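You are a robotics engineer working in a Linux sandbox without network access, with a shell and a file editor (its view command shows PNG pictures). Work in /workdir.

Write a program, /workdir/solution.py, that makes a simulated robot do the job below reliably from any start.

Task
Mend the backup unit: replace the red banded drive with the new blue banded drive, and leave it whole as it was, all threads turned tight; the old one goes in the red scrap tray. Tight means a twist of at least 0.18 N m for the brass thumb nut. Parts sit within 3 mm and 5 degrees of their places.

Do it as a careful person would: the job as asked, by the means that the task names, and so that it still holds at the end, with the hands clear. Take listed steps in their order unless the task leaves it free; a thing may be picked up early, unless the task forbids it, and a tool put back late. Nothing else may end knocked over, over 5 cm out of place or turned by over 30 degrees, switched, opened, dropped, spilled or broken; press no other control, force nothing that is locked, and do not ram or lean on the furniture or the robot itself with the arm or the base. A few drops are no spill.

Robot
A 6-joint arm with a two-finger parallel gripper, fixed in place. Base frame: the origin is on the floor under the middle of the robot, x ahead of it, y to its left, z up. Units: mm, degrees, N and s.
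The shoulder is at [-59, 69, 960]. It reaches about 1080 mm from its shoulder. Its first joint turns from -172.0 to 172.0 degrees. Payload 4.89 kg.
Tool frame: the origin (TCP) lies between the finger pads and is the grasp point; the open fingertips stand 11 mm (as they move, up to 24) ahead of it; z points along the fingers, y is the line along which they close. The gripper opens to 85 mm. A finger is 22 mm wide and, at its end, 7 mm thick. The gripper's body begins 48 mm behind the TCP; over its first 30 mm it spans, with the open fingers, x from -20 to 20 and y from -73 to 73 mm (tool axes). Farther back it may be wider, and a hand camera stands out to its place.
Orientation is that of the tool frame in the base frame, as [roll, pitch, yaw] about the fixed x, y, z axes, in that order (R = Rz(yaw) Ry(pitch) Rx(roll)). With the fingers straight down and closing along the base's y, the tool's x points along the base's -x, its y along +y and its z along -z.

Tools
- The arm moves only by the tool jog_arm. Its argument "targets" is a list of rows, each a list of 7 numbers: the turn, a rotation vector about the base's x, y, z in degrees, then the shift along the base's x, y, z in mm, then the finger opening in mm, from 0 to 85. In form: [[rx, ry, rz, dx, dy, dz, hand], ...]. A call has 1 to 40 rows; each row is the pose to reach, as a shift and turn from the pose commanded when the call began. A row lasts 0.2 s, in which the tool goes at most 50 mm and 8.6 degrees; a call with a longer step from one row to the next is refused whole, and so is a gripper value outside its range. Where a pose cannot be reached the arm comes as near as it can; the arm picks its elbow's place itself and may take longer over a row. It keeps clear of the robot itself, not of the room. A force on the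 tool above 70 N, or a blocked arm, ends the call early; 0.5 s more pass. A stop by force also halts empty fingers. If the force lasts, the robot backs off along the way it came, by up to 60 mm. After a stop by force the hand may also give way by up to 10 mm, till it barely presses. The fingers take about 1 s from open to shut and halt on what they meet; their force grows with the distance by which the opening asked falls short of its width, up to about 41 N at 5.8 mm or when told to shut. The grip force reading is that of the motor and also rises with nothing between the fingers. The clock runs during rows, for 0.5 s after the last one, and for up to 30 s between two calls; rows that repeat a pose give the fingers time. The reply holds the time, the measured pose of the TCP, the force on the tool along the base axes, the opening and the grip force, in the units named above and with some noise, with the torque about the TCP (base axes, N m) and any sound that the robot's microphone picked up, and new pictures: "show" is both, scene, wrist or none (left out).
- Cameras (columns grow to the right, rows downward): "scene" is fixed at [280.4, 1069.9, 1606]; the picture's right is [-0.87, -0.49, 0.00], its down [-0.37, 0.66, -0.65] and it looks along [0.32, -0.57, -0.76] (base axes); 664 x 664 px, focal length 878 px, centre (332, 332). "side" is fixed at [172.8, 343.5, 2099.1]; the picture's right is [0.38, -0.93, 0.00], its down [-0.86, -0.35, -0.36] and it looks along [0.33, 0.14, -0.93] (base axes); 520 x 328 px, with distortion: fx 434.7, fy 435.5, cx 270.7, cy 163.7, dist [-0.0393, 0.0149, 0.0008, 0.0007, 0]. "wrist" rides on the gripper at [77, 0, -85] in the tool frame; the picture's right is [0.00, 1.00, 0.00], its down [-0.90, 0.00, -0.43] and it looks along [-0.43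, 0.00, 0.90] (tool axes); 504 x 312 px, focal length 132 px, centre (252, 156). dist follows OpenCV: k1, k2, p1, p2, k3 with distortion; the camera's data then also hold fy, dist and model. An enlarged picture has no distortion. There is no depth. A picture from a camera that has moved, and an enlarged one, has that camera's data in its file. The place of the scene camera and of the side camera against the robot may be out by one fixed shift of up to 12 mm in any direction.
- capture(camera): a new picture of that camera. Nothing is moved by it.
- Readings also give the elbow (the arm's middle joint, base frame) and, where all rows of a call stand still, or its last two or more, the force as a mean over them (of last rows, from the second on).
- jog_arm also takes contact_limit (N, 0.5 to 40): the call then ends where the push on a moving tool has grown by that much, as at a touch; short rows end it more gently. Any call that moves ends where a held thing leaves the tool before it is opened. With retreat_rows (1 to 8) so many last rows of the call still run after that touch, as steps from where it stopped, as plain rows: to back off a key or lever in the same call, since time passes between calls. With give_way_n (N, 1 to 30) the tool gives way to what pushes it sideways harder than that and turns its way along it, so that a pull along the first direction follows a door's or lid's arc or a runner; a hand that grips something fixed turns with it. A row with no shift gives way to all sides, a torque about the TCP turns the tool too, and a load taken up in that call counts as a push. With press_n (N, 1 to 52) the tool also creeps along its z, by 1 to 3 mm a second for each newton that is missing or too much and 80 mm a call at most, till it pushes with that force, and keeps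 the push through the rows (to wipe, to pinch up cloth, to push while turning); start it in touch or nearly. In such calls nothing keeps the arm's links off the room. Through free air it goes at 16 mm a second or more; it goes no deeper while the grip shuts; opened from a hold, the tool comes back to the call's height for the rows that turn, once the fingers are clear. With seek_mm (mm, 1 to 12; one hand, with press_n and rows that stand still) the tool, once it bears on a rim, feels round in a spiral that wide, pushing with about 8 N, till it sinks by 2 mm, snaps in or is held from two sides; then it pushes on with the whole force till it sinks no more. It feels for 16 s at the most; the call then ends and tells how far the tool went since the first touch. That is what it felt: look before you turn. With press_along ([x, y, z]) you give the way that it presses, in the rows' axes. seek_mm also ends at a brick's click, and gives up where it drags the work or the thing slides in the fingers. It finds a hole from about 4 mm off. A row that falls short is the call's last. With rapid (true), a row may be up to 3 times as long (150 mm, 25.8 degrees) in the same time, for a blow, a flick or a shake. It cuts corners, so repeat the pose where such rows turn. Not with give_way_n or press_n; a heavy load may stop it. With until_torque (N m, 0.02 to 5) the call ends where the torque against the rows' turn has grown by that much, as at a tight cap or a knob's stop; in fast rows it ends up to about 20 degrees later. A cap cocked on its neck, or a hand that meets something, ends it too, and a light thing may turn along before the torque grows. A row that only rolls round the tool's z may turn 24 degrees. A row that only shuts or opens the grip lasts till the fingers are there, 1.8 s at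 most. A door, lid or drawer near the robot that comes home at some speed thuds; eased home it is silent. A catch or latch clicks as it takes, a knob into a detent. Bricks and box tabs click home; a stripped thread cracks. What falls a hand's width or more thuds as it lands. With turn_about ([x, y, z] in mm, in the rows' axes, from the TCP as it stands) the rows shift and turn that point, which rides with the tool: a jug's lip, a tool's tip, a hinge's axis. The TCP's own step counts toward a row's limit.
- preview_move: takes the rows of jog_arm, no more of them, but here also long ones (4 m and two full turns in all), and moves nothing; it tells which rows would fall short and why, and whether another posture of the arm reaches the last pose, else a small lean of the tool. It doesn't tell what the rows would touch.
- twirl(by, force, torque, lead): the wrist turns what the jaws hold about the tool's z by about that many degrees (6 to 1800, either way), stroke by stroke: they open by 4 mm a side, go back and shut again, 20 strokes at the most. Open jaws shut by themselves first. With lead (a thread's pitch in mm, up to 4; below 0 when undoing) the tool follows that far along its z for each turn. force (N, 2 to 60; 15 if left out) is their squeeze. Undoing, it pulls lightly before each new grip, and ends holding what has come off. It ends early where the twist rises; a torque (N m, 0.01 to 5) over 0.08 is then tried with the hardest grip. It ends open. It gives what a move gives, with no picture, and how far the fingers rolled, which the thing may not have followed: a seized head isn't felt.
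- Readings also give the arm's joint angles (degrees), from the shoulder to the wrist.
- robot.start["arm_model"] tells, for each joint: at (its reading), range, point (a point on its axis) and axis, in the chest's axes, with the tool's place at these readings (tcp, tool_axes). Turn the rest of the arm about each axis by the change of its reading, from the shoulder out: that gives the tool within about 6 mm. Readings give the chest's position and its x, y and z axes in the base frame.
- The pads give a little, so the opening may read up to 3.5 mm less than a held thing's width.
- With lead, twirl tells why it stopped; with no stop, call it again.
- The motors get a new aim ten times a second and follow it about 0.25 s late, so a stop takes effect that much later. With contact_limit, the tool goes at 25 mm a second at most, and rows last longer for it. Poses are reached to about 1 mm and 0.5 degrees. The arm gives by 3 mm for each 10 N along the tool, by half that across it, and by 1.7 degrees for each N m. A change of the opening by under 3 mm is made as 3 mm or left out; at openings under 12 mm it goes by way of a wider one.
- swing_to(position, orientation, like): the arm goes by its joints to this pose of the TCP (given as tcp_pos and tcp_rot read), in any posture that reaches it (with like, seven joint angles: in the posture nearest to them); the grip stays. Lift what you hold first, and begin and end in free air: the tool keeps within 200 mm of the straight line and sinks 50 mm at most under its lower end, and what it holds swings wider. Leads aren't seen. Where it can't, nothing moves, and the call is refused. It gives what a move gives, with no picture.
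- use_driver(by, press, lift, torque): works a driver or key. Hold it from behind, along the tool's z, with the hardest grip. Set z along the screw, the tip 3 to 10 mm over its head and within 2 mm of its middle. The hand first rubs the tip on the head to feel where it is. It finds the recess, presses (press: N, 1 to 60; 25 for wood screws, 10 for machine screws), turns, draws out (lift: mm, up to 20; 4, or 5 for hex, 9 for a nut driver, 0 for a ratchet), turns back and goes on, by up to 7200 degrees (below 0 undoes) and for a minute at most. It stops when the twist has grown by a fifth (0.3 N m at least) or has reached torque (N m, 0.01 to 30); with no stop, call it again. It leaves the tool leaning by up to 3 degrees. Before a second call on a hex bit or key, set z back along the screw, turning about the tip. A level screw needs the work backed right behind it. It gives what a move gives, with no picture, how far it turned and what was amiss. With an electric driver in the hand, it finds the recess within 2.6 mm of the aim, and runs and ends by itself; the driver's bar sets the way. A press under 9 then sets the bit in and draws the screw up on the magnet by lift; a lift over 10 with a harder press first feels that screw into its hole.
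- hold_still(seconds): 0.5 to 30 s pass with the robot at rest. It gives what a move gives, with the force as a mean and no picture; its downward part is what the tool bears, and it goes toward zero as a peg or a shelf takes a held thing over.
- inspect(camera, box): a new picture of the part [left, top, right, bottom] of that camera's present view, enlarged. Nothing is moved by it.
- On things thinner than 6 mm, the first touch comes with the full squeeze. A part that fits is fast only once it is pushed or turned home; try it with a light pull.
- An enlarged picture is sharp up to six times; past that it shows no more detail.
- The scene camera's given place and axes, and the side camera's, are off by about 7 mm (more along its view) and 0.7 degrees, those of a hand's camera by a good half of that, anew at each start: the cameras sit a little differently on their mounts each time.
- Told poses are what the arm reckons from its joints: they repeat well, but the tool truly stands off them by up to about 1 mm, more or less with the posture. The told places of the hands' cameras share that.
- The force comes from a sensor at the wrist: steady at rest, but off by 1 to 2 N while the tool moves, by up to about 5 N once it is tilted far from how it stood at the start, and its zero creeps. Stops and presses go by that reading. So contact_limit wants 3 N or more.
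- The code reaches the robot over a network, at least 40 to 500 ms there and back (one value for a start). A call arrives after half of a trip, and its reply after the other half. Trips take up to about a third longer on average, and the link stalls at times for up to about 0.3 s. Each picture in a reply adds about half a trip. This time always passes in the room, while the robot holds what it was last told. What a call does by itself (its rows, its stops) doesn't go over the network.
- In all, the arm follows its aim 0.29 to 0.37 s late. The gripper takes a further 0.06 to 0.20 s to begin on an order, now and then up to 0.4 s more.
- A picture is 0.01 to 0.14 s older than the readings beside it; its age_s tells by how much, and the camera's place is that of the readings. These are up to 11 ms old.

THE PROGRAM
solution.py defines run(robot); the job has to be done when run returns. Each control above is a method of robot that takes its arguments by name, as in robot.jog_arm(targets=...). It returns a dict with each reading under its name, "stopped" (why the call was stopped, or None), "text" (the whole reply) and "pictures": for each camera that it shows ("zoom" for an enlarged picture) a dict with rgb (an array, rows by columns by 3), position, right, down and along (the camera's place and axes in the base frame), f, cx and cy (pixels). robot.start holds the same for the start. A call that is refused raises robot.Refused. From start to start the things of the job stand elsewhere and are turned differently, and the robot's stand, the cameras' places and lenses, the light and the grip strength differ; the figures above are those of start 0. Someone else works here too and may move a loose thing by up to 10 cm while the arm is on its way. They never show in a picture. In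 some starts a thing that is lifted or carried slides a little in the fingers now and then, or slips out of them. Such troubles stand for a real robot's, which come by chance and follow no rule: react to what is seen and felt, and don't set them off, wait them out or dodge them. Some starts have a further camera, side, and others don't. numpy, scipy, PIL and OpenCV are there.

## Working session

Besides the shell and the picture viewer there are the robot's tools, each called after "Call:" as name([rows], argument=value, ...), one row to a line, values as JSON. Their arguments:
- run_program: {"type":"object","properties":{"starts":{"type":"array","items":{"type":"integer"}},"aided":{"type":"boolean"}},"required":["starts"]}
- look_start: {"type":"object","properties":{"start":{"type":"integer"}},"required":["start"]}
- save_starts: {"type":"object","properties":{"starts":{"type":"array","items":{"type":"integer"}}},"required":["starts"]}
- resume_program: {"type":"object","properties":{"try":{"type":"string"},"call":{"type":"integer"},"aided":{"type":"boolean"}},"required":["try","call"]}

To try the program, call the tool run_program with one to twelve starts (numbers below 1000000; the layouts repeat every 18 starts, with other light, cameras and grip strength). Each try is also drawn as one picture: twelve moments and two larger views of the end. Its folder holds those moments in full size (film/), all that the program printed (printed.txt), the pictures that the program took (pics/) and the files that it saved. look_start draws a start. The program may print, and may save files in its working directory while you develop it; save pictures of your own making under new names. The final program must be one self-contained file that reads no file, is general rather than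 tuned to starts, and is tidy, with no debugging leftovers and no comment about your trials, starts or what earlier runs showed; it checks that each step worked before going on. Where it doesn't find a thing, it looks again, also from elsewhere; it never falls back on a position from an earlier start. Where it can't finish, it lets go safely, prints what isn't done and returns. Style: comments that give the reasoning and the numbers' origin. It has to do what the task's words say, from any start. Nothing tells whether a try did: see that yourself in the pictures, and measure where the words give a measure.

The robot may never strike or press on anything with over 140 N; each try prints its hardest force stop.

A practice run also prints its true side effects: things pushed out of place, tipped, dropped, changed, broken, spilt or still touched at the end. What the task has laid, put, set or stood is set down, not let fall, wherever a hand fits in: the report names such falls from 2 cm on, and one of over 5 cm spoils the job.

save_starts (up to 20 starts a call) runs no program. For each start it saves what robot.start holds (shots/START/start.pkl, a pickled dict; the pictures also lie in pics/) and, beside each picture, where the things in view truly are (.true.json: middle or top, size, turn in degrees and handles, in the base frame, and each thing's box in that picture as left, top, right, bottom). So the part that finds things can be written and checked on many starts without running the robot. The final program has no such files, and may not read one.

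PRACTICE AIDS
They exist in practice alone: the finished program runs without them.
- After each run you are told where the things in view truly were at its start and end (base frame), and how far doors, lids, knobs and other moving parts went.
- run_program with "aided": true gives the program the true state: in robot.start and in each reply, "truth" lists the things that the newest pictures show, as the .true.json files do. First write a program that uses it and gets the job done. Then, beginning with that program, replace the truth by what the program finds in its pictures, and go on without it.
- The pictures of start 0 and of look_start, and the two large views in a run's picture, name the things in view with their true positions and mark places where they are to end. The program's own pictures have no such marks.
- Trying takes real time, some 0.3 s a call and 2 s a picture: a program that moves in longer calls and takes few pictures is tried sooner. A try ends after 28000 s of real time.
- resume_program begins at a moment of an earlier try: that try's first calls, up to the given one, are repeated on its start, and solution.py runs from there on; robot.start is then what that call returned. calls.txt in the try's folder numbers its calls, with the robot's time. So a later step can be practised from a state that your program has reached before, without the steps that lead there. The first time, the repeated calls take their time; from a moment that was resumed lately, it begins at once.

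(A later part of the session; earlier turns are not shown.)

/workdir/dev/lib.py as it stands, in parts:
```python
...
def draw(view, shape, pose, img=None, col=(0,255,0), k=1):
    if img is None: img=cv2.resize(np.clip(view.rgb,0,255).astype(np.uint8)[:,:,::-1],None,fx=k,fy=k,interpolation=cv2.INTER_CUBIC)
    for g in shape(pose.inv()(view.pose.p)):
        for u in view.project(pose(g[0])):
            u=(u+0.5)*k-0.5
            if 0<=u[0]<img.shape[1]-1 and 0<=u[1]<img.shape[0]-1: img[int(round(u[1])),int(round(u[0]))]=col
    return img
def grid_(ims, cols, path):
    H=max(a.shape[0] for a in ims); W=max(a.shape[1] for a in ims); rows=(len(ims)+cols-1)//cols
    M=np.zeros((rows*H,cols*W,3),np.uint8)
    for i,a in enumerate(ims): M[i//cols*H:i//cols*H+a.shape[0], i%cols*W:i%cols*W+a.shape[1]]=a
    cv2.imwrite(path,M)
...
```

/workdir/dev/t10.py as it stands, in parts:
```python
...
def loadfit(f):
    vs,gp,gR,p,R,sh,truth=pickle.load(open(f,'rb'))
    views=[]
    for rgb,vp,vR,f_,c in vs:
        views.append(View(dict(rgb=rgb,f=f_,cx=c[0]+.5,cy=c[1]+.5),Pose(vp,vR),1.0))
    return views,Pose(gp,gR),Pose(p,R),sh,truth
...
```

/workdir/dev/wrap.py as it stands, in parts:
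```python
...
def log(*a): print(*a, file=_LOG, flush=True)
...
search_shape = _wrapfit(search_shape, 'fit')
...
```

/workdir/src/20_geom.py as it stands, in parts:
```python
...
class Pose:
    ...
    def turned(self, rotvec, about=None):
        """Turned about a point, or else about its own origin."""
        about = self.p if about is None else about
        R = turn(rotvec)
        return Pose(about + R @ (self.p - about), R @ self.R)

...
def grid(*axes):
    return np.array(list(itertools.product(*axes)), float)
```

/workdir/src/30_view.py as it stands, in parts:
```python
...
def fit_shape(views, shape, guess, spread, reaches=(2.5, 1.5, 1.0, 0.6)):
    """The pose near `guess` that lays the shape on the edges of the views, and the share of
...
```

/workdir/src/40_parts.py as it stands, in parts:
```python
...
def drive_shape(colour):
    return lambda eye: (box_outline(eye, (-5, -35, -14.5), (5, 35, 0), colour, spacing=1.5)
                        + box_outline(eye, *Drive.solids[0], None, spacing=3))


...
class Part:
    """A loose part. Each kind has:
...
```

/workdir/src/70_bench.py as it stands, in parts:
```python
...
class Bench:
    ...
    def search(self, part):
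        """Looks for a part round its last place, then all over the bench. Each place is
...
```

```bash
cd /workdir && cat src/75_wrench.py src/80_job.py
```

```text
class Wrench:
    """The fingers round a nut, turning it by strokes about its stud. Where the arm cannot
    reach with the fingers straight down, the hand leans towards the robot and the strokes
    are shorter. `side` is the camera's heading, and `height` that of the nut's top as the
    fingers take it, over its place when tight."""

    def __init__(self, arm, nut, top):
        self.arm, self.nut, self.top = arm, nut, top
        inward = heading(arm.base - top)
        for self.lean in (0, -20, -25, -30):
            sides = [side for side in inward + np.arange(-180, 181, 4) if arm.reaches(self.tool(side, 12))]
            run = max(np.split(sides, np.flatnonzero(np.diff(sides) > 5) + 1), key=len)
            if len(run) > 25 and arm.reaches(self.tool(run.mean(), 45)):
                break
        else:
            raise Unfinished("a thumb nut is out of reach")
        self.low, self.middle, self.high = run[0] + 2, run.mean(), run[-1] - 2
        self.side, self.height = self.middle, 1.0
        self.lead = PITCH * (self.high - self.low) / 360   # of a whole stroke
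        self.hover = self.tool(self.middle, 32)

    def tool(self, side, height):
        return self.nut.grasp(level(self.top + height * UP, side + 180), 1, self.lean)

    def enter(self, height):
        """From the hover down round the nut."""
        self.side, self.height = self.middle, height
        if not self.arm.feel(self.tool(self.side, height), 8):
            raise Mishap("the fingers met something beside the thumb nut")
        self.arm.settle(self.tool(self.side, height))

    def leave(self):
        self.stroke(self.middle, self.height, shut=False)
        self.arm.go(self.hover)

    def stroke(self, side, height, shut, pace=23, **options):
        """Shuts or opens the fingers, then turns the hand; False if a stop ended it. The rows
        are reckoned from the planned poses, so that errors do not add up over the strokes."""
        arm = self.arm
        arm.opening = 0 if shut else NUT_OPENING
        # A row may roll the upright tool by 24 degrees, but turn a leaning one only by 8.6.
        count = int(abs(side - self.side) / (8.4 if self.lean else pace)) + 2
        path = [self.tool(*step) for step in np.linspace((self.side, self.height), (side, height), count)]
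        whole = arm.follow(path, origin=path[0], **options)
        self.side = side if whole else self.middle + wrap(heading(arm.pose.R[:, 0]) - self.middle)
        self.height = height
        if shut and abs(arm.width - self.nut.widths[1]) > 3:
            raise Mishap("the fingers did not close on the thumb nut")
        return whole

    def undo(self):
        """Turns the nut until it is free, and returns the grip on it."""
        arm = self.arm
        for count in range(1, int(12 / self.lead)):
            self.stroke(self.low, min(self.height, THREAD + 1), shut=False)
            grip = Grip(self.tool(self.low, self.height).inv() * Pose(self.top + THREAD * UP), self.nut.widths[1])
            self.stroke(self.high, self.height + self.lead, shut=True)
            if self.height > THREAD - 1 and count % round(1 / self.lead) == 0:
                # A nut that still holds stays put under this pull of about 9 N; the unit lifts at 17 N.
                before = arm.pose.p[2]
                self.stroke(self.high, self.height + 2.7, shut=True)
                if arm.pose.p[2] > before + 1.5:
                    self.stroke(self.middle if self.lean else self.high, self.height, shut=True)
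                    return grip
                self.stroke(self.high, self.height - 2.7, shut=True)
        raise Unfinished("a thumb nut does not come off")

    def run_down(self):
        """Turns the nut down until it bears. Slow rows keep the overshoot of the stop small.
        In a leaning stroke the torque reading drifts by up to 0.12 N m."""
        height = self.height
        for _ in range(int(11 / self.lead)):
            self.stroke(self.high, height, shut=False)
            # The hand sinks 1 mm more than the thread, which presses the nut on with 3 N.
            if not self.stroke(self.low, height - self.lead - 1, shut=True, pace=11,
                               until_torque=0.18 if self.lean else 0.1):
                return
            height = max(height - self.lead, 2)

    def twist(self):
        """The torque reading about the stud's axis."""
        arm = self.arm
        return arm.torque[2] + np.cross(arm.pose.p - self.top, arm.force)[2] / 1000

    def tighten(self):
        """Turns the nut on by steps of 4 degrees, each of which adds about 0.05 N m. The reading
        wavers by 0.03 N m, so two steps are averaged and twice the torque asked is aimed at;
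        not far above that the pads ride over the knurl."""
        self.stroke(self.middle + 45, self.height, shut=False)
        rest, last, best = self.twist(), 0.0, 0.0
        for _ in range(24):
            self.stroke(self.side - 4, self.height, shut=True)
            before, last = last, self.twist() - rest
            best = max(best, (before + last) / 2)
            if best >= 2 * TIGHT:
                break
        # What the reading still shows when the fingers are open was drift.
        self.stroke(self.side, self.height, shut=False)
        if best - max(self.twist() - rest, 0) < 1.5 * TIGHT:
            raise Mishap("the thumb nut does not get tight")


# ---------------------------------------------------------------- the job

class Job(Bench):

    def survey(self):
        """Finds the unit, calibrates the hand camera on it, and looks over the bench."""
        arm, eyes = self.arm, self.eyes
        heights = arm.base[2] + vec(-200, 50)  # a bench that this arm can work on
        for rough in self.rough_units(heights):
            # A drawing of the unit would seem to shift between two views.
            self.set_unit(rough)
            found = []
            for x in (-80, 0):
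                tool = Pose(np.append(self.unit([x, 120, 0])[:2], heights[1] + 70), hand(self.unit.yaw + 90))
                arm.travel(arm.within_reach(tool), tool.p[2])
                found.append(spot_unit(eyes.look(rough.p, 130), heights))
            if all(found) and np.linalg.norm((found[0].p - found[1].p)[:2]) < 18:
                break
        else:
            self.unit = None
            raise Mishap("the backup unit is not to be found")
        view, tool = eyes.wide(), arm.pose
        self.set_unit(found[1])
        self.calibrate()
        view.pose = tool * eyes.mount
        self.mat, self.tray = bare_mat(view, self.unit), self.spot_tray(view)
        self.lid.pose, self.bar.pose = (self.unit.shifted(z * UP) for z in (LID_TOP, BAR_TOP))
        for nut, stud in zip(self.nuts, (STUD, -STUD)):
            nut.pose, nut.threaded = self.unit * Pose([stud, 0, 0]), True
        # The spare stands upright, so its band is as high over the board as the drive is long.
        plan = Plan(view, self.unit.shifted((BOARD + 95) * UP), 450, 2.0)
        bands = [blob[0] for blob in plan.blobs(self.new.mask(plan.rgb), 300) if 55 < blob[1] < 90]
        if bands:
            self.stand = self.new.last = level(bands[0].p + 5 * UP, self.unit.yaw)

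    def rough_units(self, heights):
        """Where the unit may be: from the first pictures, then from a sweep of the hand camera."""
        arm = self.arm
        views = [View(picture, told_camera(picture), white_balance(picture["rgb"]))
                 for picture in self.robot.start["pictures"].values()]
        found = list(filter(None, (spot_unit(view, heights) for view in views)))
        yield from sorted(found, key=lambda unit: -sum(np.linalg.norm(unit.p - other.p) < 60 for other in found))
        start = heading(vec(*self.robot.start["tcp_pos"]) - arm.base)
        for way in start + vec(0, -35, 35, -70, 70):
            tool = Pose(arm.base + 520 * bearing(way) + 200 * UP, hand(way + 180))
            arm.travel(tool, tool.p[2])
            yield from filter(None, [spot_unit(self.eyes.wide(), heights)])

    def set_unit(self, frame):
        self.unit = level(frame.p, frame.yaw + 180 * (frame.R[:, 1] @ (self.arm.base - frame.p) < 0))

    def calibrate(self):
        """Looks at both nuts from all four sides, which shows how the camera sits across the
        tool, and twice leaning, which shows how it sits along it."""
        arm, along, seen = self.arm, self.unit.yaw, []
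        for side, lean in ((90, 0), (90, -20), (180, 0), (270, 0), (0, 0), (0, 30)):
            tool = Pose(self.unit.p + 58 * UP, hand(along + side, lean))
            if not arm.reaches(tool):
                continue
            arm.go(tool)
            for stud in (STUD, -STUD):
                guess = self.unit * Pose([stud, 0, 0])
                view = self.eyes.look(guess.p, 30)
                bore, share = spot_nut(view, guess, 15)
                if share >= 0.7:
                    seen.append((arm.pose, stud, view, view.project(bore), 0.5 if lean else 1))
            if len(seen) >= 2:
                self.unit, miss = self.eyes.calibrate(seen, self.unit)
        if len(seen) < 8 or miss > 1.5:
            raise Mishap("the views of the nuts do not agree")

    def spot_tray(self, view):
        """The scrap tray's rim, or None."""
        plan = Plan(view, self.unit.shifted((BOARD + 26) * UP), 450, 2.0)
        for frame, length, width, _ in plan.blobs(redness(plan.rgb) > 0.3, 8000):
            if 125 < length < 180 and 100 < width < 150:
                guesses = [frame.turned(yaw * UP) for yaw in (0, -4, 4, -8, 8)]
                return search_shape([view], tray_shape, guesses, around(16, 4), (5, 5, 0, 0, 0, 4), 3)[0]
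        return None

    # Taking the unit apart.

    def wrench(self, nut, stud):
        """Brings the open hand over a stud, ready to turn the nut on it."""
        wrench = Wrench(self.arm, nut, self.unit([stud, 0, 0]))
        self.arm.opening = NUT_OPENING
        self.travel(wrench.hover)
        return wrench

    def nut_height(self, nut, stud):
        """How high the nut's top is seen to stand on a stud."""
        shifts = grid((-1, 0, 1), (-1, 0, 1), np.arange(-5, 7.1, 1.0))
        pose = self.eyes.confirm(nut, self.unit * Pose([stud, 0, 3]), (0.4, 0.4, 4, 0, 0, 0), shifts)
        if not pose or pose.p[2] > self.z(THREAD + 3.5):
            nut.pose, nut.last, nut.threaded = None, self.unit * Pose([stud, 0, 0]), False
            raise Mishap("the thumb nut is not on its stud")
        nut.pose, nut.threaded = pose, True
        return np.clip(pose.p[2] - self.z(0), 0, THREAD)

    def remove_nut(self, nut, stud):
        if nut.threaded or np.linalg.norm(self.locate(nut).p - self.unit([stud, 0, 3])) < 8:
            wrench = self.wrench(nut, stud)
            wrench.enter(self.nut_height(nut, stud) + 1)
            grip = wrench.undo()
            nut.pose, nut.threaded = None, False
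            self.lift(nut, grip)
        else:
            self.take(nut, [])
        self.park()

    def remove(self, part):
        self.take(part, [])
        self.park()

    def find_old_drive(self):
        """Sees which slot holds the red band."""
        slots = [self.unit * Pose([x, 0, DRIVE_TOP]) for x in SLOTS]
        self.look_down(self.unit.p, 50, side=0)
        view = self.eyes.look([slot.p for slot in slots], 45)
        band = grid((-2, 0, 2), range(-28, 29, 4), (0,))
        reds = [np.median(redness(view.colours(view.project(slot(band))))) for slot in slots]
        if max(reds) < 0.2:
            raise Mishap("no red banded drive is seen in the unit")
        self.slot, self.old.pose = SLOTS[np.argmax(reds)], slots[np.argmax(reds)]

    def drive_in_tray(self):
        """Finds the tray anew; True if a drive's grey body, 85 by 70 mm, lies on its red floor."""
        places = self.unit(grid((-220, 220), (0, 150), (0,)))
        for place in ([self.tray.p] if self.tray else []) + list(places):
            self.look_down(place, 110)
            view = self.eyes.look(np.append(place[:2], self.z(BOARD)), 130)
            tray = self.spot_tray(view)
            if tray:
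                self.tray = tray
                plan = Plan(view, tray.shifted(-12 * UP), 72, 1.0)
                grey = redness(plan.rgb) < 0.2
                grey[:15], grey[-15:] = False, False   # the tray is 2 x 15 mm less wide than long
                return any(75 < length < 110 and 62 < width < 80 for _, length, width, _ in plan.blobs(grey, 4000))
        raise Mishap("the scrap tray is not to be found")

    def scrap_old_drive(self):
        if self.drive_in_tray():
            return
        goals = self.old.slanted(self.tray([0, 0, -22]), self.tray.yaw + vec(0, 180))
        self.fetch(self.old, goals)
        self.set_down(goals)
        if not self.drive_in_tray():
            raise Mishap("the old drive does not lie in the tray")

    # Putting it together.

    def fit_new_drive(self):
        """A leaning hand would meet the other drives, so it may let go short of the connector."""
        drive, place = self.new, self.unit * Pose([self.slot, 0, DRIVE_TOP])
        goals = [goal for short in range(0, 41, 5) for goal in drive.goals(place.shifted(short * UP), short / 2)]
        self.fetch(drive, goals)
        self.arm.heard, drive.free_at = "", self.old.free_at
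        target = self.seat(goals, BASE_TOP + 100)
        self.release(Pose(place.p, target.R))
        if not self.press_home(target.p[2] - place.p[2]):
            drive.pose = drive.twins(drive.pose)[1]   # the next attempt turns it round
            raise Mishap("the new drive did not snap home")

    def press_home(self, short):
        """Pushes on the new drive with the shut fingertips until it is heard to snap. Each
        1.5 mm add about 5 N, and 30 N is the most that such a connector needs."""
        arm = self.arm
        for lean in (0, -15, -30):
            R = hand(self.unit.yaw + 90, lean)
            tool = Pose(self.new.pose.p + finger_drop(R) * UP - (fingertips(0) - 8) * R[:, 2], R)
            above = tool.shifted((short + 15) * UP)
            if arm.reaches(above):
                break
        arm.opening = 0
        self.travel(above)
        rest = arm.force[2]
        arm.feel(tool.shifted(-3 * UP), 5, step=2.5)
        sent = arm.pose
        for _ in range(20):
            if "snap" in arm.heard or arm.force[2] - rest > 32:
                break
            arm.follow([sent.shifted(-1.5 * UP)] * 3, origin=sent)
            sent = sent.shifted(-1.5 * UP)
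        arm.follow(line(sent, above, 20), origin=sent)
        return "snap" in arm.heard

    def refit(self, part, top, thickness):
        """Puts the bar or the lid back over the studs, and checks that it lies right down."""
        goals = part.goals(self.unit.shifted(top * UP))
        self.fetch(part, goals)
        target = self.seat(goals, STUD_TIP + thickness)
        self.release(None)
        pose = self.eyes.confirm(part, target, (1, 1, 4, 2, 2, 1), grid((0,), (0,), range(-2, 20, 2)))
        if not pose or abs(pose.p[2] - target.p[2]) > 3.5 or (target.inv() * pose).tilt > 3.5:
            raise Mishap(f"the {part.name} does not lie in its place")
        part.pose = target

    def refit_nut(self, nut, stud):
        """Sets a nut on its stud and runs it down until it bears."""
        if nut.threaded:   # it stuck on the way down
            self.remove_nut(nut, stud)
        goals = nut.goals(self.unit * Pose([stud, 0, THREAD]))
        self.fetch(nut, goals)
        self.release(self.seat(goals, STUD_TIP + 20))
        wrench = self.wrench(nut, stud)
        height = self.nut_height(nut, stud)
        for _ in range(3):
            wrench.enter(height + 1)
            wrench.run_down()
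            wrench.leave()
            height = self.nut_height(nut, stud)
            if height < 2.5:
                return
        raise Mishap("the thumb nut does not go down")

    def tighten(self, nut, stud):
        wrench = self.wrench(nut, stud)
        wrench.enter(1.0)
        wrench.tighten()
        wrench.leave()

    # Order and recovery.

    def steps(self):
        first, second = zip(self.nuts, (STUD, -STUD))
        return [("find the unit", self.survey),
                ("take off the first nut", self.remove_nut, *first),
                ("take off the second nut", self.remove_nut, *second),
                ("take off the lid", self.remove, self.lid),
                ("take off the clamp bar", self.remove, self.bar),
                ("find the old drive", self.find_old_drive),
                ("lay the old drive in the tray", self.scrap_old_drive),
                ("put in the new drive", self.fit_new_drive),
                ("put back the clamp bar", self.refit, self.bar, BAR_TOP, 10),
                ("put back the lid", self.refit, self.lid, LID_TOP, 3),
                ("put back the first nut", self.refit_nut, *first),
                ("put back the second nut", self.refit_nut, *second),
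                ("tighten the second nut", self.tighten, *second),
                ("tighten the first nut", self.tighten, *first)]

    def clear_hand(self, height=45):
        """Sets down what is still held, and takes the open hand up."""
        arm = self.arm
        if arm.load:
            self.park()
        if arm.width > 3:
            arm.grip(min(arm.width + 14, 85))
        if self.unit:
            arm.rise_to(self.z(height))

    def attempt(self, step, *arguments):
        trouble = None
        for _ in range(10):
            try:
                if trouble:
                    self.clear_hand()
                return step(*arguments)
            except (Mishap, self.robot.Refused) as mishap:
                print(f"Trying again: {mishap}.")
                trouble = mishap
        raise Unfinished(trouble)


def run(robot):
    job = Job(robot)
    steps = job.steps()
    for done, (_, *step) in enumerate(steps):
        try:
            job.attempt(*step)
        except Unfinished as reason:
            print(f"Stopped: {reason}. Not done: {'; '.join(step[0] for step in steps[done:])}.")
            break
    else:
        print("The drive is replaced, the unit is closed and both nuts are tight.")
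    try:
        job.attempt(job.clear_hand, 120)
    except Unfinished as reason:
        print(f"The hand is not clear: {reason}.")
```

```bash
cd /workdir && ls runs | tr '\n' ' '; echo; grep -H "slipped out" runs/*/log.txt | grep -v "^runs/015" | cut -c1-150 | head -40; cat dev/build.sh dev/drophook.py dev/drops1.py dev/wrap.py
```

```text
002_start9 003_start9 004_start9 005_start9 006_start11 006_start15 006_start3 006_start4 007_start11 008_start11 009_start10 009_start16 009_start2 009_start4 009_start5 009_start7 010_start11 010_start12 010_start15 010_start2 010_start4 010_start7 011_start11 011_start15 011_start4 011_start7 012_start0 012_start1 012_start11 012_start15 012_start4 012_start7 013_start0 013_start1 013_start11 013_start13 013_start14 013_start15 013_start4 013_start7 014_start0 015_start0 015_start1 015_start12 015_start16 015_start17 015_start2 015_start3 015_start4 015_start5 015_start6 015_start8 015_start9 
runs/011_start15/log.txt:!! Mishap the thumb nut slipped out of the fingers
runs/011_start15/log.txt:!! Mishap the thumb nut slipped out of the fingers
runs/011_start15/log.txt:!! Mishap the thumb nut slipped out of the fingers
runs/011_start4/log.txt:!! Mishap the thumb nut slipped out of the fingers
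runs/011_start4/log.txt:!! Mishap the thumb nut slipped out of the fingers
runs/011_start4/log.txt:!! Mishap the thumb nut slipped out of the fingers
runs/011_start7/log.txt:!! Mishap the thumb nut slipped out of the fingers
runs/011_start7/log.txt:!! Mishap the thumb nut slipped out of the fingers
runs/012_start15/log.txt:!! Mishap the thumb nut slipped out of the fingers
runs/013_start0/log.txt:!! Mishap the lid slipped out of the fingers
runs/013_start1/log.txt:!! Mishap the red banded drive slipped out of the fingers
runs/013_start1/log.txt:!! Mishap the thumb nut slipped out of the fingers
runs/013_start1/log.txt:!! Mishap the thumb nut slipped out of the fingers
runs/013_start15/log.txt:!! Mishap the thumb nut slipped out of the fingers
runs/013_start7/log.txt:!! Mishap the lid slipped out of the fingers
#!/bin/bash
# build.sh [final | extra.py]
cd /workdir
cat src/*.py > solution.py
if [ "$1" != final ]; then
  echo -e '\n\nDEV_RUN = None' >> solution.py
  [ -n "$1" ] && cat "$1" >> solution.py
  cat dev/wrap.py >> solution.py
fi
python3 -m py_compile solution.py && wc -l solution.py

KEYS = {0: (177.0, 467.6, 1145.9), 1: (46.7, 480.7, 1060.9), 2: (537.0, 339.1, 1127.7), 3: (-1.2, 563.3, 1061.0), 4: (92.6, 552.5, 1105.9), 5: (218.4, 389.7, 1049.0), 6: (472.6, 411.9, 1088.8), 7: (555.7, 71.0, 1062.1), 8: (277.1, 526.9, 1103.3), 9: (23.3, 560.2, 1135.3), 10: (75.2, 430.3, 1147.4), 11: (550.2, 155.9, 1139.0), 12: (346.0, 320.8, 1081.4), 13: (143.0, 543.5, 1124.3), 14: (436.3, 270.4, 1123.6), 15: (37.3, 559.0, 1089.7), 16: (207.6, 520.6, 1112.4), 17: (408.3, 270.3, 1048.4)}
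def drop_run(robot):
    s = min(KEYS, key=lambda s: np.linalg.norm(vec(*KEYS[s]) - robot.start['tcp_pos']))
    plan, count = DROPS.get(s, {}), {}
    log('DROP PLAN', s, plan)
    carry, follow, st = Bench.carry, Arm.follow, {}
    def carry_(self, goal):
        key = self.arm.load.name.split()[0]; count[key] = count.get(key, 0) + 1
        st['at'] = plan.get(key, {}).get(count[key])
        try: carry(self, goal)
        finally: st['at'] = None
    def follow_(self, path, origin=None, **o):
        if st.get('at') is None: return follow(self, path, origin, **o)
        at, st['at'] = st['at'], None
        n = max(1, int(at * (len(path) - 1))); head = path[:n][-36:]
        if n > 36: follow(self, path[:n - 36])
        rows = [[*turn_vector(p.R @ self.pose.R.T), *(p.p - self.pose.p), 0] for p in head]
        rows += [[*turn_vector(p.R @ self.pose.R.T), *(p.p - self.pose.p), self.hold.opening] for p in (path + path[-1:] * 3)[n:n + 3]]
        log('DROP', self.load.name, 'at', _rel(path[n] * self.hold.held), 'row', n, 'of', len(path))
        self.note(self.robot.jog_arm(targets=[[float(v) for v in r] for r in rows]))
        self.note(self.robot.hold_still(seconds=1))
        follow(self, [self.pose])
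        log('DROP MISSED'); return False
    Bench.carry, Arm.follow = carry_, follow_
    _run(robot)
DEV_RUN = drop_run
DROPS = {0: {'red': {1: .2}, 'blue': {1: .3}, 'lid': {2: .9}},
 1: {'red': {1: .5}, 'blue': {1: .6}, 'clamp': {2: .8}},
 2: {'red': {1: .7}, 'blue': {1: .9}, 'thumb': {3: .8}},
 3: {'lid': {1: .2}, 'clamp': {1: .3}, 'blue': {1: .1}},
 4: {'thumb': {1: .3}, 'red': {1: .35}, 'lid': {2: .6}},
 5: {'lid': {1: .4}, 'clamp': {1: .15}, 'blue': {1: .45}},
 6: {'thumb': {2: .5}, 'red': {1: .85}, 'clamp': {2: .95}},
 8: {'lid': {1: .6}, 'blue': {1: .75}, 'thumb': {4: .95}},
 9: {'clamp': {1: .5}, 'red': {1: .1}, 'thumb': {3: .6}},
 12: {'thumb': {1: .15}, 'red': {1: .6}, 'lid': {2: .75}},
 16: {'thumb': {2: .25}, 'blue': {1: .55}, 'clamp': {2: .65}},
 17: {'lid': {1: .1}, 'red': {1: .42}, 'blue': {1: .2}}}


# ======== development logging (not part of the final file)
import traceback, pickle, time as _time
_LOG = open('log.txt', 'w')
def log(*a): print(*a, file=_LOG, flush=True)
np.set_printoptions(precision=1, suppress=True, linewidth=200)
_S = dict(n=0, job=None, truth={}, fit=0, calls=0)
def _ps(p):
    if p is None: return 'None'
    return '%s rv%s' % (p.p, turn_vector(p.R))
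def _rel(p):
    j = _S['job']
    if p is None: return 'None'
    return '%s yaw %.1f tilt %.1f' % (p.p, p.yaw, p.tilt)
def _draw(view, shape, pose, name):
    img = np.clip(view.rgb, 0, 255).astype(np.uint8)[:, :, ::-1].copy()
    for g in shape(pose.inv()(view.pose.p)):
        for u in view.project(pose(g[0])):
            if 0 <= u[0] < img.shape[1] - 1 and 0 <= u[1] < img.shape[0] - 1: img[int(round(u[1])), int(round(u[0]))] = (0, 255, 0)
    cv2.imwrite(name, img, [cv2.IMWRITE_JPEG_QUALITY, 90])
_note = Arm.note
def note(self, reply):
    try: return _note(self, reply)
    finally:
        if not _S.get('rest') or reply.get('heard'):
            log('  #%d t%.1f' % (_S['calls'], reply['t']), self.pose.p, reply['tcp_rot'], 'F', self.force, 'Mz %.2f' % self.torque[2], 'w', self.width, (reply['stopped'] or '')[:40], reply.get('heard') or '')
        _S['calls'] += 1
Arm.note = note
_rest = Arm.rest
def rest(self):
    _S['rest'] = 1
    try: _rest(self)
    finally: _S['rest'] = 0
Arm.rest = rest
class _Proxy:
    def __init__(s, r): s._r = r
    def __getattr__(s, n):
        a = getattr(s._r, n)
        if n not in ('inspect', 'capture'): return a
        def f(**k):
            reply = a(**k); _S['calls'] += 1
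            _S['truth'] = [t for t in reply.get('truth', []) if 'centre' in t]
            return reply
        return f
def _truth(key):
    return ' | '.join('%s y%s t%s' % (t['centre'], t['yaw'], t['tilt']) for t in _S['truth'] if key.split()[0] in t['name'] and 'goal' not in t['name'])
def _wrapfit(fn, tag):
    def f(views, shape, guess, *a, **k):
        t0 = _time.process_time(); _S['depth'] = _S.get('depth', 0) + 1
        pose, share = fn(views, shape, guess, *a, **k)
        _S['depth'] -= 1
        if _S['depth']: return pose, share
        _S['fit'] += 1
        part = shape if isinstance(shape, Part) else None
        sh = part.shape if part else shape
        g = guess[0] if isinstance(guess, list) else guess
        log('    %s%d share %.2f moved %s rv%s -> %s  (%.1fs)' % (tag, _S['fit'], share, pose.p - g.p, turn_vector(pose.R @ g.R.T), _rel(pose), _time.process_time() - t0))
        for i, v in enumerate(views): _draw(v, sh, pose, 'f%03d_%d.jpg' % (_S['fit'], i))
        pickle.dump(([(v.rgb.clip(0, 255).astype(np.uint8), v.pose.p, v.pose.R, v.f, v.centre) for v in views], g.p, g.R, pose.p, pose.R, share, _S['truth']), open('f%03d.pkl' % _S['fit'], 'wb'))
        return pose, share
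    return f
search_shape = _wrapfit(search_shape, 'fit')
identify = _wrapfit(identify, 'ident')
def _wrapm(cls, name, after=None):
    fn = getattr(cls, name)
    def f(self, *a, **k):
        part = next((x for x in a if isinstance(x, Part)), None) or _S['job'].arm.load
        if name not in ('in_hand', 'confirm', 'choose'): log('>', name, part.name if part else '', [round(float(x), 1) for x in a if isinstance(x, (int, float))])
        try: r = fn(self, *a, **k)
        except (Mishap, Unfinished) as e:
            if not getattr(e, 'logged', 0): log('!!', type(e).__name__, e); e.logged = 1
            raise
        if after: log('   <', name, after(self, part, r))
        return r
    setattr(cls, name, f)
def _ln(t): return '%d@%d' % (round((180 - t.tilt) * np.sign(t.R[2, 0] + 1e-6)), round(heading(t.R[:, 0])))
_wrapm(Eyes, 'in_hand', lambda s, p, r: 'held %s at %s TRUE %s' % (_ps(s.arm.hold.held), _rel(s.arm.load_pose), _truth(p.name)))
_wrapm(Eyes, 'confirm', lambda s, p, r: '%s TRUE %s' % (_rel(r), _truth(p.name)))
_wrapm(Eyes, 'calibrate', lambda s, p, r: '%s miss %.2f mount %s' % (_rel(r[0]), r[1], _ps(s.told.inv() * s.mount)))
_wrapm(Job, 'choose', lambda s, p, r: r and 'w%d goal %s tool %s' % (r[0].width, _rel(r[1]), _ln(r[0].tool(r[1]))))
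_wrapm(Job, 'examine', lambda s, p, r: '%s TRUE %s' % (_rel(r), _truth(p.name)))
for _n in 'touch_down work_in nut_height drive_in_tray press_home'.split(): _wrapm(Job, _n, lambda s, p, r: round(float(r), 2))
for _n in 'survey take search lift bring release seat park remove remove_nut find_old_drive scrap_old_drive fit_new_drive refit refit_nut tighten clear_hand'.split(): _wrapm(Job, _n)
for _n in 'undo run_down'.split(): _wrapm(Wrench, _n)
_init = Job.__init__
def __init(self, robot):
    _S['job'] = self; _init(self, robot)
Job.__init__ = __init
_run = run
def run(robot):
    try: (DEV_RUN or _run)(_Proxy(robot))
    except Exception:
        log(traceback.format_exc()); print(traceback.format_exc()[-600:])
    log('END')
```

```bash
cd /workdir && cat dev/lib.py dev/t12.py dev/t14.py dev/t10.py dev/ed.py dev/mis.sh
```

```text
import glob, pickle, json, sys
for f in sorted(glob.glob('/workdir/src/*.py')): exec(compile(open(f).read(), f, 'exec'))
np.set_printoptions(precision=2,suppress=True,linewidth=200)
def draw(view, shape, pose, img=None, col=(0,255,0), k=1):
    if img is None: img=cv2.resize(np.clip(view.rgb,0,255).astype(np.uint8)[:,:,::-1],None,fx=k,fy=k,interpolation=cv2.INTER_CUBIC)
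    for g in shape(pose.inv()(view.pose.p)):
        for u in view.project(pose(g[0])):
            u=(u+0.5)*k-0.5
            if 0<=u[0]<img.shape[1]-1 and 0<=u[1]<img.shape[0]-1: img[int(round(u[1])),int(round(u[0]))]=col
    return img
def grid_(ims, cols, path):
    H=max(a.shape[0] for a in ims); W=max(a.shape[1] for a in ims); rows=(len(ims)+cols-1)//cols
    M=np.zeros((rows*H,cols*W,3),np.uint8)
    for i,a in enumerate(ims): M[i//cols*H:i//cols*H+a.shape[0], i%cols*W:i%cols*W+a.shape[1]]=a
    cv2.imwrite(path,M)
def loadpic(path):
    d=json.load(open(path[:-4]+'.json')); d={k:(np.array(v) if isinstance(v,list) else v) for k,v in d.items()}
    d['rgb']=cv2.imread(path)[:,:,::-1].copy(); return d
def searchpics(run, z=1088):
    out=[]
    for f in sorted(glob.glob(f'/workdir/runs/{run}/pics/*_zoom.json')):
        d=json.load(open(f))
        if abs(d['position'][2]-z)<6: out.append(f[:-5]+'.png')
    return out
def mkview(f):
    d=loadpic(f); return View(d,told_camera(d),white_balance(d['rgb']))
def bgr(v): return v.rgb.clip(0,255).astype(np.uint8)[:,:,::-1].copy()
exec(open('/workdir/dev/lib.py').read())
import time
def mkjob(s):
    st=pickle.load(open(f'shots/{s}/start.pkl','rb'))
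    T=json.load(open(f'shots/{s}/pics/000_scene.true.json')); T=T if isinstance(T,list) else T['things']
    c=np.array([t['centre'] for t in T if 'lid' in t['name']][0]); c[2]=893
    class R: start=st
    j=Job(R); j.set_unit(level(c,90)); j.tray=level(j.unit([-205,0,BOARD+26]),90); j.stand=level(j.unit([170,0,BOARD+100]),90)
    for p,xy in zip((j.nuts[0],j.nuts[1],j.lid,j.bar,j.old,j.new),((130,130),(-130,130),(0,169),(0,265),(-220,200),(-220,200))): j.spots[p]=j.unit([*xy,MAT])
    return j
def plan(j,part,pose,goals):
    t0=time.time(); things=j.obstacles(part)
    grips=[(g,c+j.cost(part,g,g.tool(pose),things)) for g,c in part.grips(pose)]
    d=j.choose(part,grips,goals); p=d or j.choose(part,grips,j.rests(part))
    if not p: return None,'NONE'
    g,goal=p; a,b=g.tool(pose),g.tool(goal)
    ln=lambda t:'%d@%d'%(round((180-t.tilt)*np.sign(t.R[2,0]+1e-6)),round(heading(t.R[:,0])))
    return p,'%s w%d %s>%s z%d t%d%s'%('D' if d else 'R',g.width,ln(a),ln(b),round(goal.p[2]-893),round(goal.tilt),' %.0fs'%(time.time()-t0) if time.time()-t0>2 else '')
if __name__=='__main__':
  for s in (0,1,3,4,9,11,12,14,15,16):
    j=mkjob(s); u=j.unit; out=[]
    j.lid.pose=u.shifted(LID_TOP*UP)
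    for stud in (62,-62):
        w=Wrench(j.arm,j.nuts[0],u([stud,0,0])); out.append('wr %d %d'%(w.lean,w.high-w.low))
        out.append(plan(j,j.nuts[0],j.rests(j.nuts[0])[0][0],j.nuts[0].goals(u*Pose([stud,0,THREAD])))[1])
    out.append('lid '+plan(j,j.lid,j.lid.pose,[])[1]); j.lid.pose=j.rests(j.lid)[0][0]
    out.append('bar '+plan(j,j.bar,u.shifted(BAR_TOP*UP),[])[1])
    print(s,u.p[:2],' | '.join(out)); out=[]
    for j.slot in SLOTS:
        place=u*Pose([j.slot,0,DRIVE_TOP])
        out.append('red '+plan(j,j.old,place,j.old.slanted(j.tray([0,0,-22]),j.tray.yaw+vec(0,180)))[1])
        goals=[goal for short in range(0,41,5) for goal in j.new.goals(place.shifted(short*UP),short/2)]
        out.append('blue '+plan(j,j.new,j.stand,goals)[1])
    print('    ',' | '.join(out))
  print(j.arm.link,j.arm.offset,j.arm.wrist)
exec(open('/workdir/dev/t12.py').read().split("if __name__")[0])
for s in (15,11):
    j=mkjob(s); u=j.unit; j.lid.pose=u.shifted(LID_TOP*UP); j.slot=0
    def show(part,pose,goals):
        (g,goal),txt=plan(j,part,pose,goals); a=j.arm; a.load,a.hold=part,g; a.pose=g.tool(pose).shifted(part.free_at*UP)
        def fol(path,**k): print(part.name,txt,len(path),' '.join('%d,%d,%d'%(*u.inv()((p*g.held).p)[:2],part.corners(p*g.held)[:,2].min()-893) for p in path)); a.pose=path[-1]; return True
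        a.follow=fol; t0=time.time(); j.carry(g.tool(goal)); a.load=None
    show(j.nuts[0],u*Pose([62,0,THREAD]),[])
    j.lid.pose=j.rests(j.lid)[0][0]
    show(j.old,u*Pose([0,0,DRIVE_TOP]),j.old.slanted(j.tray([0,0,-22]),j.tray.yaw+vec(0,180)))
    show(j.new,j.stand,[goal for short in range(0,41,5) for goal in j.new.goals(u*Pose([0,0,DRIVE_TOP+short]),short/2)])
    show(j.bar,j.rests(j.bar)[0][0],j.bar.goals(u.shifted(BAR_TOP*UP)))
exec(open('/workdir/dev/lib.py').read())
def loadfit(f):
    vs,gp,gR,p,R,sh,truth=pickle.load(open(f,'rb'))
    views=[]
    for rgb,vp,vR,f_,c in vs:
        views.append(View(dict(rgb=rgb,f=f_,cx=c[0]+.5,cy=c[1]+.5),Pose(vp,vR),1.0))
    return views,Pose(gp,gR),Pose(p,R),sh,truth
if __name__=='__main__':
  if len(sys.argv)>1: exec(open('dev/30_view_prev.py').read())
  for n in (22,23,24,25,38,39,40,41,42,43,44,45,46,47):
    views,g,p,sh,truth=loadfit(f'runs/011_start11/f{n:03d}.pkl')
    t=[t for t in truth if 'clamp' in t['name']][0]
    q,s=fit_shape(views,bar_shape,p,(3,3,5,0.5,5,2))
    print(n,'err',q([0,0,-5])-t['centre'],'tilt %.1f true %s share %.2f'%(q.tilt,t['tilt'],s))
def sub(p, a, b):
    p = p if '/' in p else [f for f in __import__('glob').glob('/workdir/src/*.py') if f.split('/')[-1].startswith(p)][0]
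    s=open(p).read(); assert s.count(a)==1, (p,s.count(a),a); open(p,'w').write(s.replace(a,b))
#!/bin/bash
# mis.sh run start pattern before after
grep -vE '^(> twist|   < twist)' /workdir/runs/$1_start$2/log.txt | grep -B$4 -A$5 -E "$3" | sed 's/ rv\[[^]]*\]//g; s/  */ /g' | cut -c1-${6:-190}
```

```bash
cd /workdir && cp -r src dev/v2 && cat > dev/t16.py <<'EOF'
# true slides in the fingers, from the logs
import re,sys,glob,numpy as np
from scipy.spatial.transform import Rotation as Ro
np.set_printoptions(precision=1,suppress=True)
for f in sorted(glob.glob('runs/01[235]_*/log.txt')):
    part=None; tcp=None; first=None; out=[]
    for l in open(f):
        m=re.match(r'  #\d+ t\S+ \[(.*?)\] \[(.*?)\]',l)
        if m: tcp=np.array(m[1].split(),float); R=Ro.from_euler('xyz',np.array(m[2].split(','),float),degrees=True).as_matrix()
        if l.startswith('> lift'): part=l[7:].split('[')[0].strip(); first=None
        if '< in_hand' in l and 'TRUE' in l:
            cs=[np.array(c.split(','),float) for c in re.findall(r'\[([^\]]*)\] y',l.split('TRUE')[1])]
            if not cs: continue
            c=min(cs,key=lambda c:np.linalg.norm(c-tcp)); loc=R.T@(c-tcp)
            held=np.array(re.search(r'held \[(.*?)\]',l)[1].split(),float)
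            if first is None: first=loc; h0=held
            elif np.linalg.norm(loc-first)>2.5 or np.linalg.norm(held-h0)>2.5: out.append('%s true %s est %s'%(part[:5],loc-first,held-h0)); first=loc; h0=held
    print(f[5:-8],' | '.join(out))
EOF
python3 dev/t16.py
```

```text
012_start0 
012_start1 lid true [-0.4 -0.3  7.2] est [ 0.  -0.1  6.9]
012_start11 
012_start15 
012_start4 
012_start7 
013_start0 
013_start1 red b true [-1.6 -0.4  5.7] est [ 4.  -0.1  4.5]
013_start11 red b true [ 0.2 -0.3  0.7] est [-13.    0.   17.2]
013_start13 clamp true [-0.4 -0.9  2. ] est [0.1 0.  2.7]
013_start14 red b true [-0.5  0.2  0.2] est [-13.3   0.   17. ] | clamp true [0.3 0.2 3.4] est [-0.1  0.   2.7]
013_start15 
013_start4 red b true [-0.4  0.4  0.4] est [-14.8  -0.2  19. ]
013_start7 red b true [-0.2 -0.4 -0.5] est [-11.9  -0.3  15.4]
015_start0 
015_start1 
015_start12 lid true [ 0.1 -0.1  4.6] est [ 0. -0.  5.]
015_start16 
015_start17 
015_start2 
015_start3 
015_start4 
015_start5 
015_start6 thumb true [ 0.9 -0.1  3.2] est [0.1 0.  3.8] | clamp true [-0.3 -1.   1.8] est [-0.2  0.   2.8]
015_start8 red b true [ 0.1 -0.1 -0.1] est [-12.5  -0.1  16.7]
015_start9 lid true [-0.2 -0.3  7.1] est [-0.1  0.   8.1]
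```

```bash
cd /workdir && for s in 11 14 4 7; do dev/mis.sh 013 $s "> lift red" 0 14 170 | grep -E "fit|in_hand|choose"; done
```

```text
 fit31 share 0.74 moved [ 1.1 -0.1 -0.2] -> [ 0.8 -0.1 19.6] yaw 0.1 tilt 2.6 (0.3s)
 < in_hand held [ -6. -0.1 -10.4] at [565.5 555.9 928.4] yaw 89.9 tilt 2.6 TRUE [565.0, 554.0, 880.0] y-90.0 t0 | [565.0, 349.0, 763.0] y-90.0 t0
 < choose w70 goal [564.8 331.6 828.8] yaw -90.0 tilt 45.0 tool 27@90
 fit32 share 0.69 moved [ 3.8 0. -21.2] -> [17.6 -0.1 -7.3] yaw 0.2 tilt 44.9 (0.4s)
 < in_hand held [-19. -0.1 6.8] at [564.6 327.7 844.8] yaw -89.8 tilt 44.9 TRUE [565.0, 366.0, 831.0] y90.0 t43 | [565.0, 349.0, 763.0] y-90.0 t0
 fit31 share 0.68 moved [ 0.2 -0.1 -0. ] -> [ 0. -0.1 19.6] yaw -0.1 tilt 0.7 (0.4s)
 < in_hand held [ -5.1 -0.1 -10.6] at [564.3 605.2 928.9] yaw 89.9 tilt 0.7 TRUE [564.0, 605.0, 880.0] y-90.0 t0 | [565.0, 399.0, 763.0] y-90.0 t0
 < choose w70 goal [565.4 382.4 828.5] yaw -89.8 tilt 45.0 tool 31@90
 fit32 share 0.66 moved [ 2.6 0. -21.4] -> [16.8 -0.1 -7.8] yaw 0.0 tilt 48.2 (0.2s)
 < in_hand held [-18.4 -0.1 6.4] at [565.6 379.4 843.9] yaw -89.3 tilt 48.2 TRUE [566.0, 417.0, 831.0] y91.0 t46 | [565.0, 399.0, 763.0] y-90.0 t0
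 fit31 share 0.69 moved [ 0.2 -0. -0.7] -> [ 0.3 -0. 19.9] yaw 0.1 tilt 0.9 (0.4s)
 < in_hand held [ -5.4 -0. -10.8] at [564.9 704.3 928.3] yaw 89.8 tilt 0.9 TRUE [565.0, 704.0, 880.0] y-90.0 t0 | [565.0, 499.0, 763.0] y-90.0 t0
 < choose w70 goal [565.4 481.9 828.4] yaw -90.2 tilt 45.0 tool 31@90
 fit32 share 0.63 moved [ 2.9 -0.1 -23.9] -> [ 17.4 -0.2 -10.3] yaw -0.1 tilt 48.5 (0.4s)
 < in_hand held [-20.2 -0.2 8.2] at [565.4 479.1 842.2] yaw -90.4 tilt 48.5 TRUE [566.0, 517.0, 832.0] y90.0 t46 | [565.0, 499.0, 763.0] y-90.0 t0
 fit31 share 0.72 moved [ 1.2 0. -0.1] -> [ 1.2 0. 19.6] yaw -0.3 tilt 2.8 (0.4s)
 < in_hand held [ -6.2 0. -10.3] at [514. 656.3 928.7] yaw 90.6 tilt 2.8 TRUE [514.0, 654.0, 879.0] y-90.0 t0 | [515.0, 449.0, 763.0] y-90.0 t0
 < choose w70 goal [516.2 431. 829.6] yaw -89.7 tilt 45.0 tool 27@91
 fit32 share 0.74 moved [ 3.5 -0.3 -19.1] -> [17.6 -0.3 -5.4] yaw -0.6 tilt 44.3 (0.3s)
 < in_hand held [-18.1 -0.3 5.1] at [516.4 427.6 847.9] yaw -89.6 tilt 44.3 TRUE [516.0, 466.0, 832.0] y90.0 t43 | [515.0, 449.0, 763.0] y-90.0 t0
```

```bash
cd /workdir && cat > dev/t17.py <<'EOF'
exec(open('/workdir/dev/t10.py').read().split("if __name__")[0])
ims=[]
for s in (11,14,4,7):
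    views,g,p,sh,truth=loadfit(f'runs/013_start{s}/f032.pkl')
    shape=drive_shape(redness)
    q,sq=fit_shape(views,shape,g,Part.play)
    print(s,sh,sq,q.p-g.p)
    im=draw(views[0],shape,p,k=1.5); ims.append(draw(views[0],shape,q,im,(255,0,255),1.5))
grid_(ims,2,'dev/a.png')
EOF
python3 dev/t17.py
```

```text
11 0.6923076923076923 0.5598290598290598 [ 0.25 -0.05  0.04]
14 0.6623931623931624 0.5641025641025641 [ 0.01  0.07 -0.01]
4 0.6324786324786325 0.5384615384615384 [0.02 0.09 0.07]
7 0.7435897435897436 0.5384615384615384 [-0.71  0.06 -1.65]
```

View /workdir/dev/a.png

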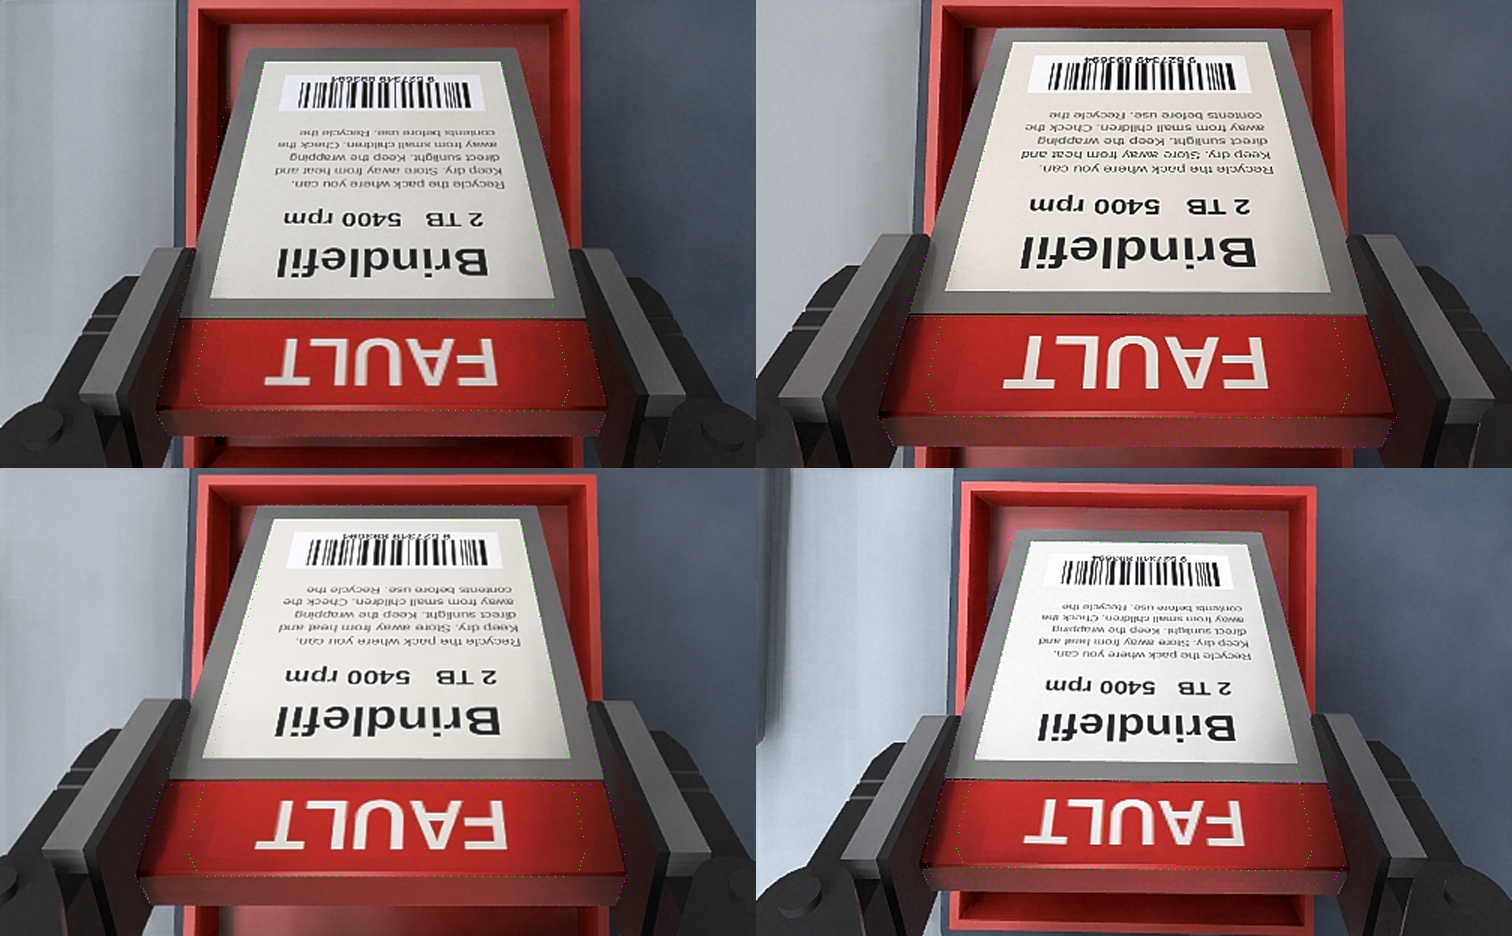

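```bash
cd /workdir && cat > dev/t17.py <<'EOF'
exec(open('/workdir/dev/t10.py').read().split("if __name__")[0])
import re
for f in sorted(glob.glob('runs/01[235]_*/log.txt')):
    part=None; L=open(f).read().split('\n')
    for i,l in enumerate(L):
        if l.startswith('> lift'): part=l[7:11]
        if '< in_hand' in l and part in ('red ','blue'):
            n=int(re.search(r'fit(\d+)',L[i-1])[1])
            views,g,p,sh,truth=loadfit(f[:-7]+'f%03d.pkl'%n)
            if g.tilt<20 or np.linalg.norm(g.p)>24: continue
            shape=drive_shape(redness if part=='red ' else blueness)
            guesses=[g.turned((0,s,0),np.zeros(3)) for s in sorted(range(-16,17,2),key=abs)]
            out=[]
            for lo in (-12,-9):
                q,s=search_shape(views,shape,guesses,grid(np.arange(-7.5,7.6,1.5),(0,),np.arange(lo,4,1.5)),Part.play)
                out.append('%s %.2f'%(q.p-g.p,s))
            print(f[5:-8],part,n,'old',p.p-g.p,'%.2f'%sh,'new',*out)
EOF
python3 dev/t17.py
```

```text
013_start0 red  32 old [-0.74  0.01  1.27] 0.63 new [-0.74  0.02  1.25] 0.63 [-0.74  0.02  1.25] 0.63
013_start1 red  36 old [-5.48 -0.07 -2.32] 0.60 new [-5.48 -0.07 -2.32] 0.60 [-5.48 -0.07 -2.32] 0.60
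013_start11 red  32 old [  3.75   0.   -21.21] 0.69 new [-0.84  0.04  1.58] 0.67 [-0.84  0.04  1.58] 0.67
013_start13 red  32 old [-0.32  0.1   0.71] 0.56 new [-3.58  0.01 -5.06] 0.60 [-3.58  0.01 -5.05] 0.60
013_start14 red  32 old [  2.62   0.01 -21.38] 0.66 new [  2.61   0.02 -21.35] 0.66 [  1.76   0.08 -12.7 ] 0.62
013_start15 red  36 old [-0.8  -0.02  1.29] 0.67 new [-0.81 -0.03  1.32] 0.68 [-0.81 -0.03  1.32] 0.68
013_start4 red  32 old [  2.92  -0.13 -23.93] 0.63 new [-3.04  0.07 -5.19] 0.64 [-3.04  0.07 -5.19] 0.64
013_start7 red  32 old [  3.54  -0.26 -19.12] 0.74 new [  3.55  -0.28 -19.14] 0.75 [-0.71  0.06 -1.65] 0.54
015_start8 red  36 old [  3.55  -0.04 -20.6 ] 0.71 new [  3.57  -0.04 -20.64] 0.71 [ 1.03  0.32 -8.64] 0.68
```

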